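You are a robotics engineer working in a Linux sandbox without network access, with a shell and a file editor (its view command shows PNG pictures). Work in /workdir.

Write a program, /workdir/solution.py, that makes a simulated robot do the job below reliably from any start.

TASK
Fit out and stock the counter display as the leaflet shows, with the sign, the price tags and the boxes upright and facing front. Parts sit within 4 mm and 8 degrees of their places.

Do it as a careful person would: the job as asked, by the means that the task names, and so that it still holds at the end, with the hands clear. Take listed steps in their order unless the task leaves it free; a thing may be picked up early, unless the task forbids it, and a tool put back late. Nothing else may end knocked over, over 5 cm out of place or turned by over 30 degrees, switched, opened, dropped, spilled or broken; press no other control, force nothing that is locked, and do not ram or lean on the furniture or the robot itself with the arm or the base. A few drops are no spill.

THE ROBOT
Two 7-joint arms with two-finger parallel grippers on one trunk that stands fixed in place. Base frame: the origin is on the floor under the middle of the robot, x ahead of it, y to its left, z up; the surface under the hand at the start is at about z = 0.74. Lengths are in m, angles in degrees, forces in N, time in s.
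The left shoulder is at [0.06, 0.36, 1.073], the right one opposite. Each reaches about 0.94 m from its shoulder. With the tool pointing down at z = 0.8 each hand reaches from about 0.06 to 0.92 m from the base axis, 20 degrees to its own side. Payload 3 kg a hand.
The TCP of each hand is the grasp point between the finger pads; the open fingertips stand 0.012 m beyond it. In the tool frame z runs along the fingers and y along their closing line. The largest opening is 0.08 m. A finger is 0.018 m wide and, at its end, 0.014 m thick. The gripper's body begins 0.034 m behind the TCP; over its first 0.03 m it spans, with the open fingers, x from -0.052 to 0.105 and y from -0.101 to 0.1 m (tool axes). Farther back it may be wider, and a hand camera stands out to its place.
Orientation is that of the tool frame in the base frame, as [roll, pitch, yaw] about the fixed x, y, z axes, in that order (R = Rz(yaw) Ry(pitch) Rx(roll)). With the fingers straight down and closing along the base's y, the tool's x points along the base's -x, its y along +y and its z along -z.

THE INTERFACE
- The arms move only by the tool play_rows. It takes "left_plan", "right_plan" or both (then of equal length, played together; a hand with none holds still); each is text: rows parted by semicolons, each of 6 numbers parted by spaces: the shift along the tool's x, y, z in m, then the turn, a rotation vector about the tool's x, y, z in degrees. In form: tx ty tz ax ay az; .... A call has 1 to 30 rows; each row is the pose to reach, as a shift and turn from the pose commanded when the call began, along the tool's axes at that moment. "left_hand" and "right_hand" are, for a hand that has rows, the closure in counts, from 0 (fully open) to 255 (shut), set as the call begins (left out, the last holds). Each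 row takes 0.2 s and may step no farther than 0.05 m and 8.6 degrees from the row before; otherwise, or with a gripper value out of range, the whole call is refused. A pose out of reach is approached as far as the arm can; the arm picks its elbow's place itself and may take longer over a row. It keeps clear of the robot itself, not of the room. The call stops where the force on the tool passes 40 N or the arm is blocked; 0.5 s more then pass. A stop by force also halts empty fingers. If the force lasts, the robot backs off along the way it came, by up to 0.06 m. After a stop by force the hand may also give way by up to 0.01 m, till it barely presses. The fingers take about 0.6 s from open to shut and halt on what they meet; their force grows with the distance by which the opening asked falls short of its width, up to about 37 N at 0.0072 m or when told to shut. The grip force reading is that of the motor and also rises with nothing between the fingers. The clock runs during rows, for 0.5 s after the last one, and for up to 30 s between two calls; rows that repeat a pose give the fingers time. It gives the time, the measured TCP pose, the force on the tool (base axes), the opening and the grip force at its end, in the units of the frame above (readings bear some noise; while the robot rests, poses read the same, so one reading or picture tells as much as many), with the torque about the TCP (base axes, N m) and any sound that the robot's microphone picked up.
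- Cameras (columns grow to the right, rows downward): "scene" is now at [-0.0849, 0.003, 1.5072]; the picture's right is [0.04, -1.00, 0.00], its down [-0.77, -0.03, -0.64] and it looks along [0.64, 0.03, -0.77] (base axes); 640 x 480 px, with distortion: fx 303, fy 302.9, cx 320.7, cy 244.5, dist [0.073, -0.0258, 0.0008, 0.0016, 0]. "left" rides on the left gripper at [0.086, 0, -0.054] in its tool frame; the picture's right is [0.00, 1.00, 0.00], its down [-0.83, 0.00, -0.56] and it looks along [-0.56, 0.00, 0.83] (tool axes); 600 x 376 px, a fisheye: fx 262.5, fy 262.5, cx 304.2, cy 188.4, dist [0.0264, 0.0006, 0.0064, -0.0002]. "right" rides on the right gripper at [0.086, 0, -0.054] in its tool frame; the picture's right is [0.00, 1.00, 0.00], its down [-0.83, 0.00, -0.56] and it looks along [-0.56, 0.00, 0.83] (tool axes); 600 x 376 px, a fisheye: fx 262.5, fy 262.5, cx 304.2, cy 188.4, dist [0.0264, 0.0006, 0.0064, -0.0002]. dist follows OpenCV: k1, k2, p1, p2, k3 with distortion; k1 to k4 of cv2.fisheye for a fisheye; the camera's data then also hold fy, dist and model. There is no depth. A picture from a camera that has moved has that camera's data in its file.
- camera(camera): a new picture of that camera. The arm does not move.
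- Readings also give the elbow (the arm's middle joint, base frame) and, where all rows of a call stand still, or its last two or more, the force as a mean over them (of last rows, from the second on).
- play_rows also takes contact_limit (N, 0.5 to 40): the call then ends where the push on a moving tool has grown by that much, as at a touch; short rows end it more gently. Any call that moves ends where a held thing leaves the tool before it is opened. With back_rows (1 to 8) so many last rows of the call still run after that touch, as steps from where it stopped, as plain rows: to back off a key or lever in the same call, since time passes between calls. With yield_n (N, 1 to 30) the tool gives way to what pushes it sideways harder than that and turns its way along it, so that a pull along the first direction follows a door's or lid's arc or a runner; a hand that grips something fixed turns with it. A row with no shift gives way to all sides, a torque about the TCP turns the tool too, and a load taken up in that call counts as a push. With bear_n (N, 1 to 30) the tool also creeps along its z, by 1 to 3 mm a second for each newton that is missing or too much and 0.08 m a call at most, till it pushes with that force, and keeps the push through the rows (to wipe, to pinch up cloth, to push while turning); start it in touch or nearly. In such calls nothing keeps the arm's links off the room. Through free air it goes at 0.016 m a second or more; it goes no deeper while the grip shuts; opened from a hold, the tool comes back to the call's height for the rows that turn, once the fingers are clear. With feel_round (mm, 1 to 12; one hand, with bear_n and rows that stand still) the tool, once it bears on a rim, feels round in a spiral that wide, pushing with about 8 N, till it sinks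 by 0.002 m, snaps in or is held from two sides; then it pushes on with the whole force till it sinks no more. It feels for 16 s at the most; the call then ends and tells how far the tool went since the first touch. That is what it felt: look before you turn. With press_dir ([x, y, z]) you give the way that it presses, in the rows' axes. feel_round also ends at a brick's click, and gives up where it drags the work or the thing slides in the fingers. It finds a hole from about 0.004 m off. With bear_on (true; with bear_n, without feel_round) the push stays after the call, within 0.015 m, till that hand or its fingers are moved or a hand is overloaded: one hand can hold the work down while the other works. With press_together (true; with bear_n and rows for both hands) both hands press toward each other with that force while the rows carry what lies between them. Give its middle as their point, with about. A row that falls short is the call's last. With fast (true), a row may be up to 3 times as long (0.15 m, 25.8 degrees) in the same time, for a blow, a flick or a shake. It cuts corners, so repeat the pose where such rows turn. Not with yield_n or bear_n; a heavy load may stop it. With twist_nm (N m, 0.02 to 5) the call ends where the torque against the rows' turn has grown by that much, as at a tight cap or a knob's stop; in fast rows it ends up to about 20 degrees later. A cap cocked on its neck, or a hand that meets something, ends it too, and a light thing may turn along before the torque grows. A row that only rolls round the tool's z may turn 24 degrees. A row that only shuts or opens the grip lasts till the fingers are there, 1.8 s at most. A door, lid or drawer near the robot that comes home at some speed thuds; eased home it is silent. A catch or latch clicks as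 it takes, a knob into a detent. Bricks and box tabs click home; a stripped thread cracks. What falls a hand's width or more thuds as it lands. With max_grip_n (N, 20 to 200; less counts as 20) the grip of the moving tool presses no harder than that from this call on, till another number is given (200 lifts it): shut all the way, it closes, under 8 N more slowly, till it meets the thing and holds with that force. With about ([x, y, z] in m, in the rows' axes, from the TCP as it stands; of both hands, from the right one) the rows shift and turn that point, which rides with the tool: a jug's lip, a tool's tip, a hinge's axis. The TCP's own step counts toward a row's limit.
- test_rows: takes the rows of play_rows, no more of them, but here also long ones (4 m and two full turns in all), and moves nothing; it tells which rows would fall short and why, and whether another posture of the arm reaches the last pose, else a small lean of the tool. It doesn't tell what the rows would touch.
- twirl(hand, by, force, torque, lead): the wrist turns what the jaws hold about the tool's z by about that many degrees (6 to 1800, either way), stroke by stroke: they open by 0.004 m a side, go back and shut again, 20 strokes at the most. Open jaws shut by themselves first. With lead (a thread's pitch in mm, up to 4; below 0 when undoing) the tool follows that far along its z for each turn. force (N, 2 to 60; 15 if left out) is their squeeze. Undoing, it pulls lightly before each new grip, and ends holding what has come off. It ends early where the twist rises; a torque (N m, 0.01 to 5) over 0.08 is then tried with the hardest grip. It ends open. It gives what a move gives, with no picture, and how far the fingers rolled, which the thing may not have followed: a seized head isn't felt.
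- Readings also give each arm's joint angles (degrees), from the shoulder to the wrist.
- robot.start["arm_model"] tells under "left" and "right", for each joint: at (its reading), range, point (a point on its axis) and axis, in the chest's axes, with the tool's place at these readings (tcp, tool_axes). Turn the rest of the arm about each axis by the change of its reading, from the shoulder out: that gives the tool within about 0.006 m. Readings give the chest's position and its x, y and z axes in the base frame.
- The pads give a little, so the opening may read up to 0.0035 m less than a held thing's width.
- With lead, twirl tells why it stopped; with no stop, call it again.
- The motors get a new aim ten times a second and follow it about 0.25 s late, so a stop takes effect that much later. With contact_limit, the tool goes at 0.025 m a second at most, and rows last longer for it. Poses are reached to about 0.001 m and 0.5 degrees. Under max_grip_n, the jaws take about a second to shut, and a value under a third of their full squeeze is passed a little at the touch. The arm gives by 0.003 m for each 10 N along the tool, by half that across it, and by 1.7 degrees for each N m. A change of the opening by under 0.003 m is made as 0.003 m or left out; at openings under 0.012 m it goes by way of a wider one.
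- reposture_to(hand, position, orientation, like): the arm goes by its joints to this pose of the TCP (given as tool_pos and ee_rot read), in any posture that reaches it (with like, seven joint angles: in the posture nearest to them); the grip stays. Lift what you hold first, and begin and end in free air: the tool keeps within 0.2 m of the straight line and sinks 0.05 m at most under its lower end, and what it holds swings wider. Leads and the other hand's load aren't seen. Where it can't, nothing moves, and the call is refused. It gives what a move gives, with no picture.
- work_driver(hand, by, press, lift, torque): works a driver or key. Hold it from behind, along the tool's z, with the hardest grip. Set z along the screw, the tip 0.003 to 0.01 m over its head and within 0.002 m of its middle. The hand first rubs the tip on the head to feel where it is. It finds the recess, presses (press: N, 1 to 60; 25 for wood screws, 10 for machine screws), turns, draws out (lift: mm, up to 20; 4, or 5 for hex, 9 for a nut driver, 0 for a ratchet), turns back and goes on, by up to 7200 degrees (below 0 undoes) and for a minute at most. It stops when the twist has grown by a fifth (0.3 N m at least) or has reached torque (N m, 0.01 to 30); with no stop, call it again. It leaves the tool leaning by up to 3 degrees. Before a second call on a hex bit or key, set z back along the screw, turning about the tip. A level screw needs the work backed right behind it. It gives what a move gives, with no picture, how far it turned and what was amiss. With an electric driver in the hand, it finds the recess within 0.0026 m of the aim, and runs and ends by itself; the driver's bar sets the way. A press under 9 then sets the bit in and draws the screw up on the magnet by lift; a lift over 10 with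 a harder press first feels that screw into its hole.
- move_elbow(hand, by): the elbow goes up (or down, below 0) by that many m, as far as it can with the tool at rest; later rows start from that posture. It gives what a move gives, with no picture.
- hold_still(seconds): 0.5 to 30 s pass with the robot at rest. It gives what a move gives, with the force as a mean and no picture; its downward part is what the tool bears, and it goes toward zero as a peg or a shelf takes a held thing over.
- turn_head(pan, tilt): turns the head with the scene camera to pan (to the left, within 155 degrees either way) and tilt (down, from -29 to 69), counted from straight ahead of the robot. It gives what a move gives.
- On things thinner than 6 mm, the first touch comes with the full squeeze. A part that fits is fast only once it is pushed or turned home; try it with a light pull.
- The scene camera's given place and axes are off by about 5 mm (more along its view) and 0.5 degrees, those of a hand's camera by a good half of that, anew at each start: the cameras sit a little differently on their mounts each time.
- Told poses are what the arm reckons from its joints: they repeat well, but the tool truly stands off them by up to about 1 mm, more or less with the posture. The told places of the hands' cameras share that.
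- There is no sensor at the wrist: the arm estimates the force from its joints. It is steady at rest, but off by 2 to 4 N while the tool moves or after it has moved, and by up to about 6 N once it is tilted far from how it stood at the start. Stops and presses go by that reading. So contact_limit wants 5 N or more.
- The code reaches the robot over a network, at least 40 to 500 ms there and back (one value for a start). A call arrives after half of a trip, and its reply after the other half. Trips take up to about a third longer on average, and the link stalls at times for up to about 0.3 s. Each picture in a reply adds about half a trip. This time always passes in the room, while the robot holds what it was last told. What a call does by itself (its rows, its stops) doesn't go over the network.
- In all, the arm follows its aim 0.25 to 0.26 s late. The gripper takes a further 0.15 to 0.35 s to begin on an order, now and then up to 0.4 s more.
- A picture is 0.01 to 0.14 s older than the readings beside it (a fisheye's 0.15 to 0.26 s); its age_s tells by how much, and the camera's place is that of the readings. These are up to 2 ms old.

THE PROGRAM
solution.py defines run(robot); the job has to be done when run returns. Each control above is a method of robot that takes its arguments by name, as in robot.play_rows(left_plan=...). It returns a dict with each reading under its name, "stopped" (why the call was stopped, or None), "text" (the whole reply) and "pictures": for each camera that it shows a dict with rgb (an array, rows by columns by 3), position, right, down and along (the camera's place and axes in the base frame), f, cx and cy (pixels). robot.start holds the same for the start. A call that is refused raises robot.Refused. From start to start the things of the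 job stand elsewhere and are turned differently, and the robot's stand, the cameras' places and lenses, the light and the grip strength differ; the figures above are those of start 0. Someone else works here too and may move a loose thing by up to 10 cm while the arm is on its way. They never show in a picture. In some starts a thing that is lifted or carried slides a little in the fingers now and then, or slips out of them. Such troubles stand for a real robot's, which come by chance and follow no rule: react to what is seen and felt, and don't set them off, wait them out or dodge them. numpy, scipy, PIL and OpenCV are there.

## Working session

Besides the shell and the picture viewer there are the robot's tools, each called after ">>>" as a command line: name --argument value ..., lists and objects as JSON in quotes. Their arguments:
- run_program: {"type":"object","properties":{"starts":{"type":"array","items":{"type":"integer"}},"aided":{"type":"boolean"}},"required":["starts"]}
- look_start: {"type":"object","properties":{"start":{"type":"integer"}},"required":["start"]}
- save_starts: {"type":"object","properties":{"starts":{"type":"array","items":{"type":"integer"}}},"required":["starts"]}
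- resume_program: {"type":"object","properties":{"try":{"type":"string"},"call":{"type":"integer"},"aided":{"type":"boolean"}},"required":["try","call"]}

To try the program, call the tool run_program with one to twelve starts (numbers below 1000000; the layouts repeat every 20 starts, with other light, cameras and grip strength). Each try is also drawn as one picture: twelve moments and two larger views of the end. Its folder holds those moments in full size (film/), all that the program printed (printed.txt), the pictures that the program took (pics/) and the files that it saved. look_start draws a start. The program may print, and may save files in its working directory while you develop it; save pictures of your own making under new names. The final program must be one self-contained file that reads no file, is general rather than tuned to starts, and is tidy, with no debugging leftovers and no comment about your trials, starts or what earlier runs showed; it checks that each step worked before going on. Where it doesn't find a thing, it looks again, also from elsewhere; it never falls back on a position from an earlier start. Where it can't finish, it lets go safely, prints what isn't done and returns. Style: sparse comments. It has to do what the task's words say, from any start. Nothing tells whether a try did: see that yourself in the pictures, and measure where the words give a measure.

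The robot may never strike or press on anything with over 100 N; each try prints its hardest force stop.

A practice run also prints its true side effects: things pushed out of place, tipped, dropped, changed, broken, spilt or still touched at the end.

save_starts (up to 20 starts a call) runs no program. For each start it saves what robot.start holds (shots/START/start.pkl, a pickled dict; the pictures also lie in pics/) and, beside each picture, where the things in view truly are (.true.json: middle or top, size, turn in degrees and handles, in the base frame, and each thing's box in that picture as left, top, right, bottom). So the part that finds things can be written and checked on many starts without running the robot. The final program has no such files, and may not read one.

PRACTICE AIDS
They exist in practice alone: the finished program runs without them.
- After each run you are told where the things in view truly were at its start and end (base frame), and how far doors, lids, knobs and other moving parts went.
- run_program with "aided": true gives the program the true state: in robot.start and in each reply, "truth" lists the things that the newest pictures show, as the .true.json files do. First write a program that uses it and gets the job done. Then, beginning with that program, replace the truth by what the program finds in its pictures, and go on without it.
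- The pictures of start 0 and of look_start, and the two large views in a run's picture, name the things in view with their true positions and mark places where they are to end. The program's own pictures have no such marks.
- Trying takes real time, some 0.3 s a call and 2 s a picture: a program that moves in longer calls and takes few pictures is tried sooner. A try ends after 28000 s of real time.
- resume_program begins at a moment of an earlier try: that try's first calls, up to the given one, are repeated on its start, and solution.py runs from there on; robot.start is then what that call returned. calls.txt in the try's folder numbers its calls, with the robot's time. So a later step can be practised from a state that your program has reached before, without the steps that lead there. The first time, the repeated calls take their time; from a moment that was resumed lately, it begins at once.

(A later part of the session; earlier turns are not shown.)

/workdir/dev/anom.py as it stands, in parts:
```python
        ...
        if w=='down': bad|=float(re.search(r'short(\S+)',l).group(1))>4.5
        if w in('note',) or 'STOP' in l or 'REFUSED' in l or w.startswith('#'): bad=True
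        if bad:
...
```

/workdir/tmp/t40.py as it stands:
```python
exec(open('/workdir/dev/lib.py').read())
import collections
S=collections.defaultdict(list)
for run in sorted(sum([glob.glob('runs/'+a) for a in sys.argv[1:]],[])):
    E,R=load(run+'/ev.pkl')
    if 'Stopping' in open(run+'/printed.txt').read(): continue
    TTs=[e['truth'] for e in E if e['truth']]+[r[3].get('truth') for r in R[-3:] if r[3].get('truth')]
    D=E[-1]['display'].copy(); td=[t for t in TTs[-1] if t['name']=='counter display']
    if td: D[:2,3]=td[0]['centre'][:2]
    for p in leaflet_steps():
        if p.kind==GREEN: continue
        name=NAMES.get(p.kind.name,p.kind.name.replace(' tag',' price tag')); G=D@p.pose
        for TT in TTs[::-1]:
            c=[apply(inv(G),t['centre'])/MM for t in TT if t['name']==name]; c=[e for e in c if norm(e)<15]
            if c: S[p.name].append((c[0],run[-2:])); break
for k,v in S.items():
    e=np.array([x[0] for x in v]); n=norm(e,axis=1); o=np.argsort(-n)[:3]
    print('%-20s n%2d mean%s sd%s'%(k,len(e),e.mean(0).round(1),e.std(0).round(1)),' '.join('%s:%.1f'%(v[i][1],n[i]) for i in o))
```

```bash
cd /workdir; sed -i "s/if w in('note',) or/if w=='note' and ' off ' in l: bad=np.linalg.norm(vec(re.search(r'off \\\\[([^\\\\]]*)',l).group(1))[:3])>2.8\n        elif w in('note',) or/" dev/anom.py && python3 dev/anom.py '037_*' | grep -v ' scan ' | cut -c1-150; python3 tmp/t40.py '037_*'
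```

```text
== 037_start112
upper divider: l c1.4 s-1 cam+1 ln-0 rl0 rel[0 0] t=89
  down p17 #67 short17.1 F[0.6 0.6 2.7] stopped in row 6 (left hand):  q[-2 38 21 94 -17 51 -152]
sign: l c1.1 s-22 cam-1 ln0 rl0 rel[-0 0] t=242
  note p31 #150 off [1.2 -3.2 -0.4 0.0 -0.0 0.1] true[1.0 -2.4 1.1] y-0 t2
yellow tag: l c1.0 s-1 cam-1 ln0 rl0 rel[0 0] t=324
  down p36 #177 short15.7 F[-1.6 -1.7 2.5] stopped in row 7 (left hand):  q[20 25 -13 119 9 37 -86]
white tag: l c1.0 s2 cam-1 ln0 rl0 rel[0 -0] t=458
  down p48 #250 short15.2 F[0.1 -0.2 3.3] stopped in row 6 (left hand):  q[21 17 -9 146 9 17 -83]
silver roll, top: l c3.3 s-25 cam-1 ln1 rl17 rel[-4 9] t=1321
FINAL 2 unseen; sign [1.2 -2.1 1.1]; silver roll, front [-0.7 -1.7 0.3]
== 037_start113
upper divider: r c1.4 s-3 cam+1 ln-0 rl0 rel[-0 0] t=86
  down p17 #63 short16.2 F[0.4 -0.8 0.2] stopped in row 7 (right hand): q[17 47 22 80 -19 57 -140]
  down p17 #64 short8.9 F[-3.8 -3.7 12.6]  q[18 48 22 79 -19 57 -140]
  shown p18 #69 sup0.94 [3.5 0.0 1.9 0.0 -8.6 0.0] e1.00 true[0.7 0.3 -0.7] y-0 t9 th0 n73
  watch p20 #74 op3.6 F[0.0 -0.8 0.8] true[-0.6 -0.2 -0.6] y-0 t0 d[1.0 0.1 1.9 -0.2 -8.6 0.1]
  watch p21 #79 op3.6 F[0.3 -1.7 -1.6] true[-0.2 0.1 -0.9] y-0 t0 d[0.8 0.1 1.9 -0.2 -8.6 0.1]
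sign: l c1.0 s-22 cam-1 ln0 rl0 rel[0 0] t=295
  note p35 #163 off [2.1 -4.1 0.0 0.0 0.0 0.1] true[0.8 -3.0 1.1] y-0 t1
silver roll, top: l c3.8 s-23 cam-1 ln0 rl13 rel[-6 6] t=1522
FINAL 2 unseen; red roll, front [-1.2 -2.2 0.3]; red roll, back [-1.7 -0.1 0.3]
== 037_start114
box, front: l c4.4 s-32 cam-1 ln0 rl0 rel[0 22] t=663
  note p63 #320 CARRY stopped in row 5 (left hand): the held thing left the tool
green roll, front: r c3.7 s47 cam+1 ln0 rl11 rel[-6 7] t=956
  slide p94 #460 m0.68 [0.4 -1.1 3.7]
  watch p94 #460 op42.9 F[-0.2 -0.6 -0.9]  d[-0.8 -0.0 -1.9 -0.0 3.7 0.0]
silver roll, top: l c3.4 s-25 cam-1 ln0 rl15 rel[-7 7] t=1442
FINAL 2 unseen; sign [1.0 -0.3 1.4]; upper divider [0.2 -1.0 1.0]
== 037_start115
sign: l c1.4 s-22 cam-1 ln0 rl0 rel[0 0] t=278
  note p36 #165 off [1.5 -3.2 0.2 -0.0 0.0 0.1] true[0.8 -1.6 1.1] y0 t1
white tag: l c1.4 s3 cam-1 ln0 rl0 rel[0 -0] t=460
  down p54 #254 short15.1 F[0.5 0.3 2.2] stopped in row 7 (left hand):  q[18 14 3 153 -2 13 -68]
red tag: r c4.6 s13 cam+1 ln-0 rl0 rel[0 0] t=511
  down p60 #290 short15.5 F[-2.7 -1.8 2.3] stopped in row 6 (right hand): q[46 23 -4 135 4 22 -50]
silver roll, top: l c4.0 s-23 cam-1 ln0 rl14 rel[-7 8] t=1331
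FINAL 2 unseen; red tag [-2.1 -0.5 -0.7]; white tag [-2.1 -0.2 -0.7]
== 037_start116
white tag: l c0.9 s-1 cam-1 ln0 rl0 rel[0 0] t=412
  down p48 #237 short15.2 F[-0.4 0.6 -0.1] stopped in row 7 (left hand):  q[16 19 4 144 -3 17 -70]
silver roll, top: l c3.1 s-27 cam-1 ln1 rl16 rel[-4 7] t=1280
FINAL 2 unseen; sign [1.5 -0.1 1.3]; box, back [1.5 -0.7 0.4]
== 037_start117
upper divider: r c1.3 s-3 cam+1 ln-0 rl0 rel[0 0] t=72
  sight p17 #58 sup0.26/366 [0.9 -0.5 0.5 0.0]
  note p17 #58 CARRY the display is not where it was
  note p17 #72 SETBACK the display is not where it was
green tag: r c1.0 s1 cam+1 ln-0 rl0 rel[0 0] t=435
  pre p49 #231 sup0.82 [0.0 -0.3 0.0 0.0 0.0 3.2] e0.95 true[-0.4 -1.9 0.0] y-2 t0
white tag: l c0.9 s-1 cam-1 ln0 rl0 rel[0 -0] t=501
  down p60 #294 short14.1 F[-1.4 -1.6 0.4] stopped in row 7 (left hand):  q[30 17 -2 147 2 15 -65]
box, front: l c4.3 s-34 cam-1 ln0 rl0 rel[0 21] t=666
  note p80 #387 off [0.9 2.9 0.2 0.0 -0.7 -0.5] true[1.3 2.6 0.2] y-0 t0
  note p80 #387 STRAIGHTEN left [-1.1 -2.9 -0.0 0.0 0.0 0.5]
silver roll, top: l c3.8 s-23 cam-1 ln0 rl14 rel[-7 9] t=1357
  near p144 #700 sup0.83 [1.7 0.4 -0.1 -0.0 0.0 0.0] e0.19 true[-2.3 -0.6 0.2] y-0 t90
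  near p146 #709 sup0.80 [2.4 0.3 0.0 0.0 0.0 0.1] e0.27 true[-2.6 -0.6 0.0] y-0 t90
FINAL 2 unseen; red roll, back [4.6 0.5 0.3]; silver roll, back [-1.7 0.7 0.3]
== 037_start118
yellow tag: l c0.9 s-1 cam-1 ln0 rl0 rel[0 0] t=292
  down p35 #167 short16.3 F[0.2 -0.2 1.7] stopped in row 6 (left hand):  q[19 19 -9 128 6 33 -87]
white tag: r c1.7 s-16 cam+1 ln-0 rl0 rel[0 0] t=418
  down p47 #234 short16.1 F[-1.5 1.4 0.0] stopped in row 6 (right hand): q[59 59 0 68 -0 53 -28]
  down p47 #235 short16.3 F[-1.8 1.6 1.3] stopped in row 6 (right hand): q[59 59 0 68 -0 53 -28]
red tag: l c5.5 s23 cam-1 ln-32 rl0 rel[0 0] t=490
  down p54 #280 short15.9 F[-1.8 -0.6 -1.1] stopped in row 6 (left hand):  q[36 32 12 117 -32 61 -22]
top box, front: l c3.6 s-27 cam-1 ln0 rl0 rel[0 22] t=721
  post p80 #390 sup0.84 [0.8 4.8 0.0 0.0 -0.0 -0.6] e0.97 true[-1.2 0.2 0.1] y0 t0
  again p81 #392 sup0.86 [0.9 4.6 0.3 0.0 0.0 -0.6] e0.90 true[-1.3 0.3 -0.1] y0 t0
  note p81 #392 off [0.8 4.6 0.3 0.0 0.0 -0.6] true[-0.5 4.9 0.1] y-1 t0
  note p81 #392 STRAIGHTEN left [0.0 -4.6 -0.0 0.0 0.0 0.6]
silver roll, back: l c11.6 s-74 cam-1 ln-8 rl31 rel[-8 9] t=1168
  watch p119 #589 op45.6 F[-1.0 -0.4 -1.3] true[-1.5 1.2 -3.3] y1 t50 d[0.0 -0.0 0.0 -0.0 -0.0 0.0]
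silver roll, top: l c3.3 s-23 cam-1 ln0 rl17 rel[-1 10] t=1400
  near p135 #670 sup0.68 [2.1 0.0 -0.2 0.0 0.0 0.1] e0.15 true[-2.0 1.1 0.4] y-0 t45
  near p137 #679 sup0.68 [2.2 0.1 -0.3 0.0 0.0 0.0] e0.15 true[-2.1 0.8 0.4] y-0 t45
FINAL 2 unseen; top box, front [0.5 2.3 0.1]; box, front [-0.4 -1.7 0.1]
== 037_start119
upper divider: l c1.0 s-6 cam+1 ln-0 rl0 rel[0 0] t=70
  down p18 #61 short16.9 F[-1.6 0.2 1.3] stopped in row 6 (left hand):  q[19 56 8 60 -8 64 -154]
  down p18 #62 short17.0 F[-2.5 -1.0 2.6] stopped in row 5 (left hand):  q[19 56 9 60 -8 64 -154]
  down p19 #72 short5.9 F[-2.0 1.3 -0.3] stopped in row 6 (left hand):  q[18 56 9 63 -9 62 -154]
  down p19 #73 short5.4 F[-0.6 1.5 6.4]  q[18 56 9 62 -9 63 -154]
sign: l c14.2 s-89 cam-1 ln55 rl0 rel[0 0] t=215
  note p33 #152 off [1.2 -2.6 0.3 -0.0 0.1 0.0] true[1.9 -1.0 1.2] y-0 t1
white tag: l c1.1 s-1 cam-1 ln0 rl0 rel[-0 0] t=426
  down p50 #250 short16.2 F[-1.3 -1.2 1.3] stopped in row 6 (left hand):  q[27 27 -6 129 5 25 -73]
red tag: r c1.3 s1 cam+1 ln-0 rl0 rel[-0 0] t=493
  down p56 #285 short14.9 F[-0.2 0.2 0.3] stopped in row 7 (right hand): q[16 32 15 119 -15 30 -49]
silver roll, top: l c3.3 s-25 cam-1 ln0 rl16 rel[-6 8] t=1236
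FINAL 2 unseen; sign [1.5 -2.3 1.2]; red roll, front [1.6 -1.8 0.4]
== 037_start120
lower divider: r c5.1 s-18 cam+1 ln27 rl0 rel[0 0] t=158
  watch p23 #94 op3.5 F[-1.5 -1.8 0.4] true[3.0 -0.0 0.2] y-1 t0 d[-0.7 -0.0 -0.4 -0.0 0.0 -0.2]
  post p24 #102 sup0.95 [-1.4 -0.3 -0.1 0.0 -0.1 -0.3] e1.00 true[3.2 0.4 0.2] y-0 t0
white tag: l c1.0 s-0 cam-1 ln0 rl0 rel[0 -0] t=446
  post p48 #247 sup0.59 [2.3 3.2 0.1 0.0 -0.0 0.2] e0.21 true[-5.7 0.3 -0.9] y-1 t0
  again p49 #252 sup0.47 [-3.2 3.2 0.0 -0.0 0.0 0.3] e0.47 true[-0.2 0.3 -0.9] y-1 t0
  note p74 #343 SETBACK it is not where it was put
FINAL 11 unseen; sign [3.0 -0.3 1.0]; white tag [-2.5 0.8 -0.8]
== 037_start123
upper divider: l c1.1 s2 cam-1 ln0 rl0 rel[0 0] t=74
  down p17 #60 short16.9 F[0.1 0.7 -0.4] stopped in row 6 (left hand):  q[36 50 -20 73 18 59 14]
sign: l c3.8 s-63 cam-1 ln11 rl0 rel[0 0] t=209
  note p31 #144 off [2.3 -4.2 0.3 -0.0 0.1 0.0] true[0.7 -2.3 1.2] y-0 t2
sign: l c4.8 s-89 cam-1 ln14 rl0 rel[0 0] t=287
  note p38 #178 off [0.5 -2.3 2.0 2.0 0.0 -0.0] true[-0.5 -3.2 1.2] y-0 t2
yellow tag: l c1.1 s-1 cam-1 ln0 rl0 rel[0 0] t=346
  down p43 #205 short15.6 F[0.6 -1.2 -1.3] stopped in row 7 (left hand):  q[31 33 -17 106 14 42 -83]
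white tag: l c0.9 s-0 cam-1 ln0 rl0 rel[0 0] t=473
  down p55 #279 short13.9 F[-0.8 -1.6 -2.0] stopped in row 7 (left hand):  q[-8 25 24 135 -26 24 -51]
red tag: r c1.3 s1 cam+1 ln-0 rl0 rel[-0 0] t=545
  down p61 #316 short15.8 F[0.6 1.8 0.2] stopped in row 6 (right hand): q[36 30 -1 122 2 27 -57]
red roll, back: l c6.0 s66 cam+1 ln-7 rl31 rel[-5 10] t=989
  note p112 #562 off [1.8 -2.2 0.1 0.0 0.0 -0.3] true[2.3 -2.5 0.4] y-0 t60
silver roll, back: l c8.0 s-66 cam-1 ln1 rl32 rel[-9 10] t=1148
  slide p123 #612 m0.71 [-1.1 0.8 3.4]
  watch p123 #612 op45.5 F[0.7 -0.5 -3.9] true[1.3 0.9 -0.4] y0 t106 d[-0.7 -0.0 -4.7 0.0 -3.4 0.0]
silver roll, top: l c3.1 s-22 cam-1 ln0 rl15 rel[-5 8] t=1365
FINAL 2 unseen; red roll, back [3.3 -0.6 0.4]; sign [0.8 -2.3 1.2]
== 037_start127
box, back: l c3.1 s-46 cam-1 ln0 rl0 rel[0 0] t=610
  note p63 #332 STRAIGHTEN left [-1.1 -2.2 -0.0 0.0 0.0 0.5]
silver roll, top: l c3.7 s-23 cam-1 ln-0 rl16 rel[-7 7] t=1636
  note p151 #759 off [-3.5 0.4 -0.2 -0.0 0.1 -0.1] true[-1.9 31.6 -33.6] y-0 t49
red roll, top: l c8.4 s-73 cam-1 ln3 rl8 rel[0 4] t=1716
FINAL 2 unseen; box, front [-0.1 -2.1 0.3]; top box, front [-0.1 -2.1 0.3]
== 037_start128
red tag: r c4.6 s-14 cam+1 ln9 rl0 rel[0 0] t=459
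  down p53 #271 short17.5 F[-0.5 1.7 2.3] stopped in row 7 (right hand): q[21 65 6 58 -13 51 -141]
silver roll, top: l c3.2 s26 cam+1 ln-0 rl15 rel[-5 6] t=1412
  near p135 #669 sup0.62 [2.6 0.2 -0.2 -0.0 0.0 0.0] e0.15 true[-2.7 -0.2 0.3] y-1 t45
  near p137 #678 sup0.64 [3.0 0.1 -0.1 -0.0 0.0 -0.0] e0.22 true[-3.1 0.0 0.2] y-0 t45
FINAL 2 unseen; sign [1.5 -0.6 1.2]; silver roll, top [1.7 -0.1 0.4]
upper divider        n11 mean[-0.  -0.3  0.8] sd[0.7 0.3 0.1] 19:2.0 14:1.4 28:1.4
lower divider        n11 mean[0.1 0.1 0.4] sd[0.6 0.3 0.1] 14:1.3 27:1.1 16:1.1
sign                 n11 mean[ 1.1 -0.8  1.2] sd[0.5 0.9 0.1] 19:3.0 23:2.7 12:2.7
yellow tag           n11 mean[-0.1 -0.4  0.2] sd[0.5 0.5 0.1] 27:1.4 28:1.3 12:1.0
green tag            n11 mean[ 0.1 -0.8  0.2] sd[0.5 0.6 0.1] 19:2.1 15:1.4 13:1.4
white tag            n11 mean[-0.4 -0.5 -0.6] sd[0.9 0.4 0.1] 15:2.2 27:1.7 28:1.4
red tag              n11 mean[-0.6 -0.9 -0.6] sd[0.6 0.4 0.1] 15:2.2 19:1.7 27:1.5
box, back            n11 mean[ 0.6 -0.2  0.3] sd[0.6 0.8 0.1] 17:1.8 16:1.6 27:1.6
box, front           n11 mean[ 0.  -0.5  0.3] sd[0.7 1.  0.1] 27:2.1 18:1.7 15:1.7
top box, back        n11 mean[0.6 0.1 0.3] sd[0.6 0.6 0.1] 16:1.6 17:1.5 27:1.3
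top box, front       n11 mean[-0.1  0.5  0.3] sd[0.5 1.3 0.1] 18:2.4 27:2.1 23:1.8
silver roll, back    n11 mean[-0.   0.6  0.4] sd[0.8 0.4 0.1] 27:2.0 17:1.9 15:1.3
silver roll, front   n11 mean[-0.  -0.8  0.4] sd[0.9 0.6 0.1] 23:2.3 12:1.8 17:1.8
red roll, top        n 2 mean[-0.1 -0.6  0.4] sd[0.4 0.2 0. ] 19:0.9 12:0.7
silver roll, top     n11 mean[ 0.1 -0.1  0. ] sd[0.6 0.3 0.5] 28:1.7 18:1.0 13:0.8
red roll, back       n 8 mean[0.9 0.2 0.4] sd[1.9 0.4 0.1] 17:4.6 23:3.3 13:1.7
red roll, front      n 1 mean[ 0.3 -1.1  0.4] sd[0. 0. 0.] 28:1.3
```

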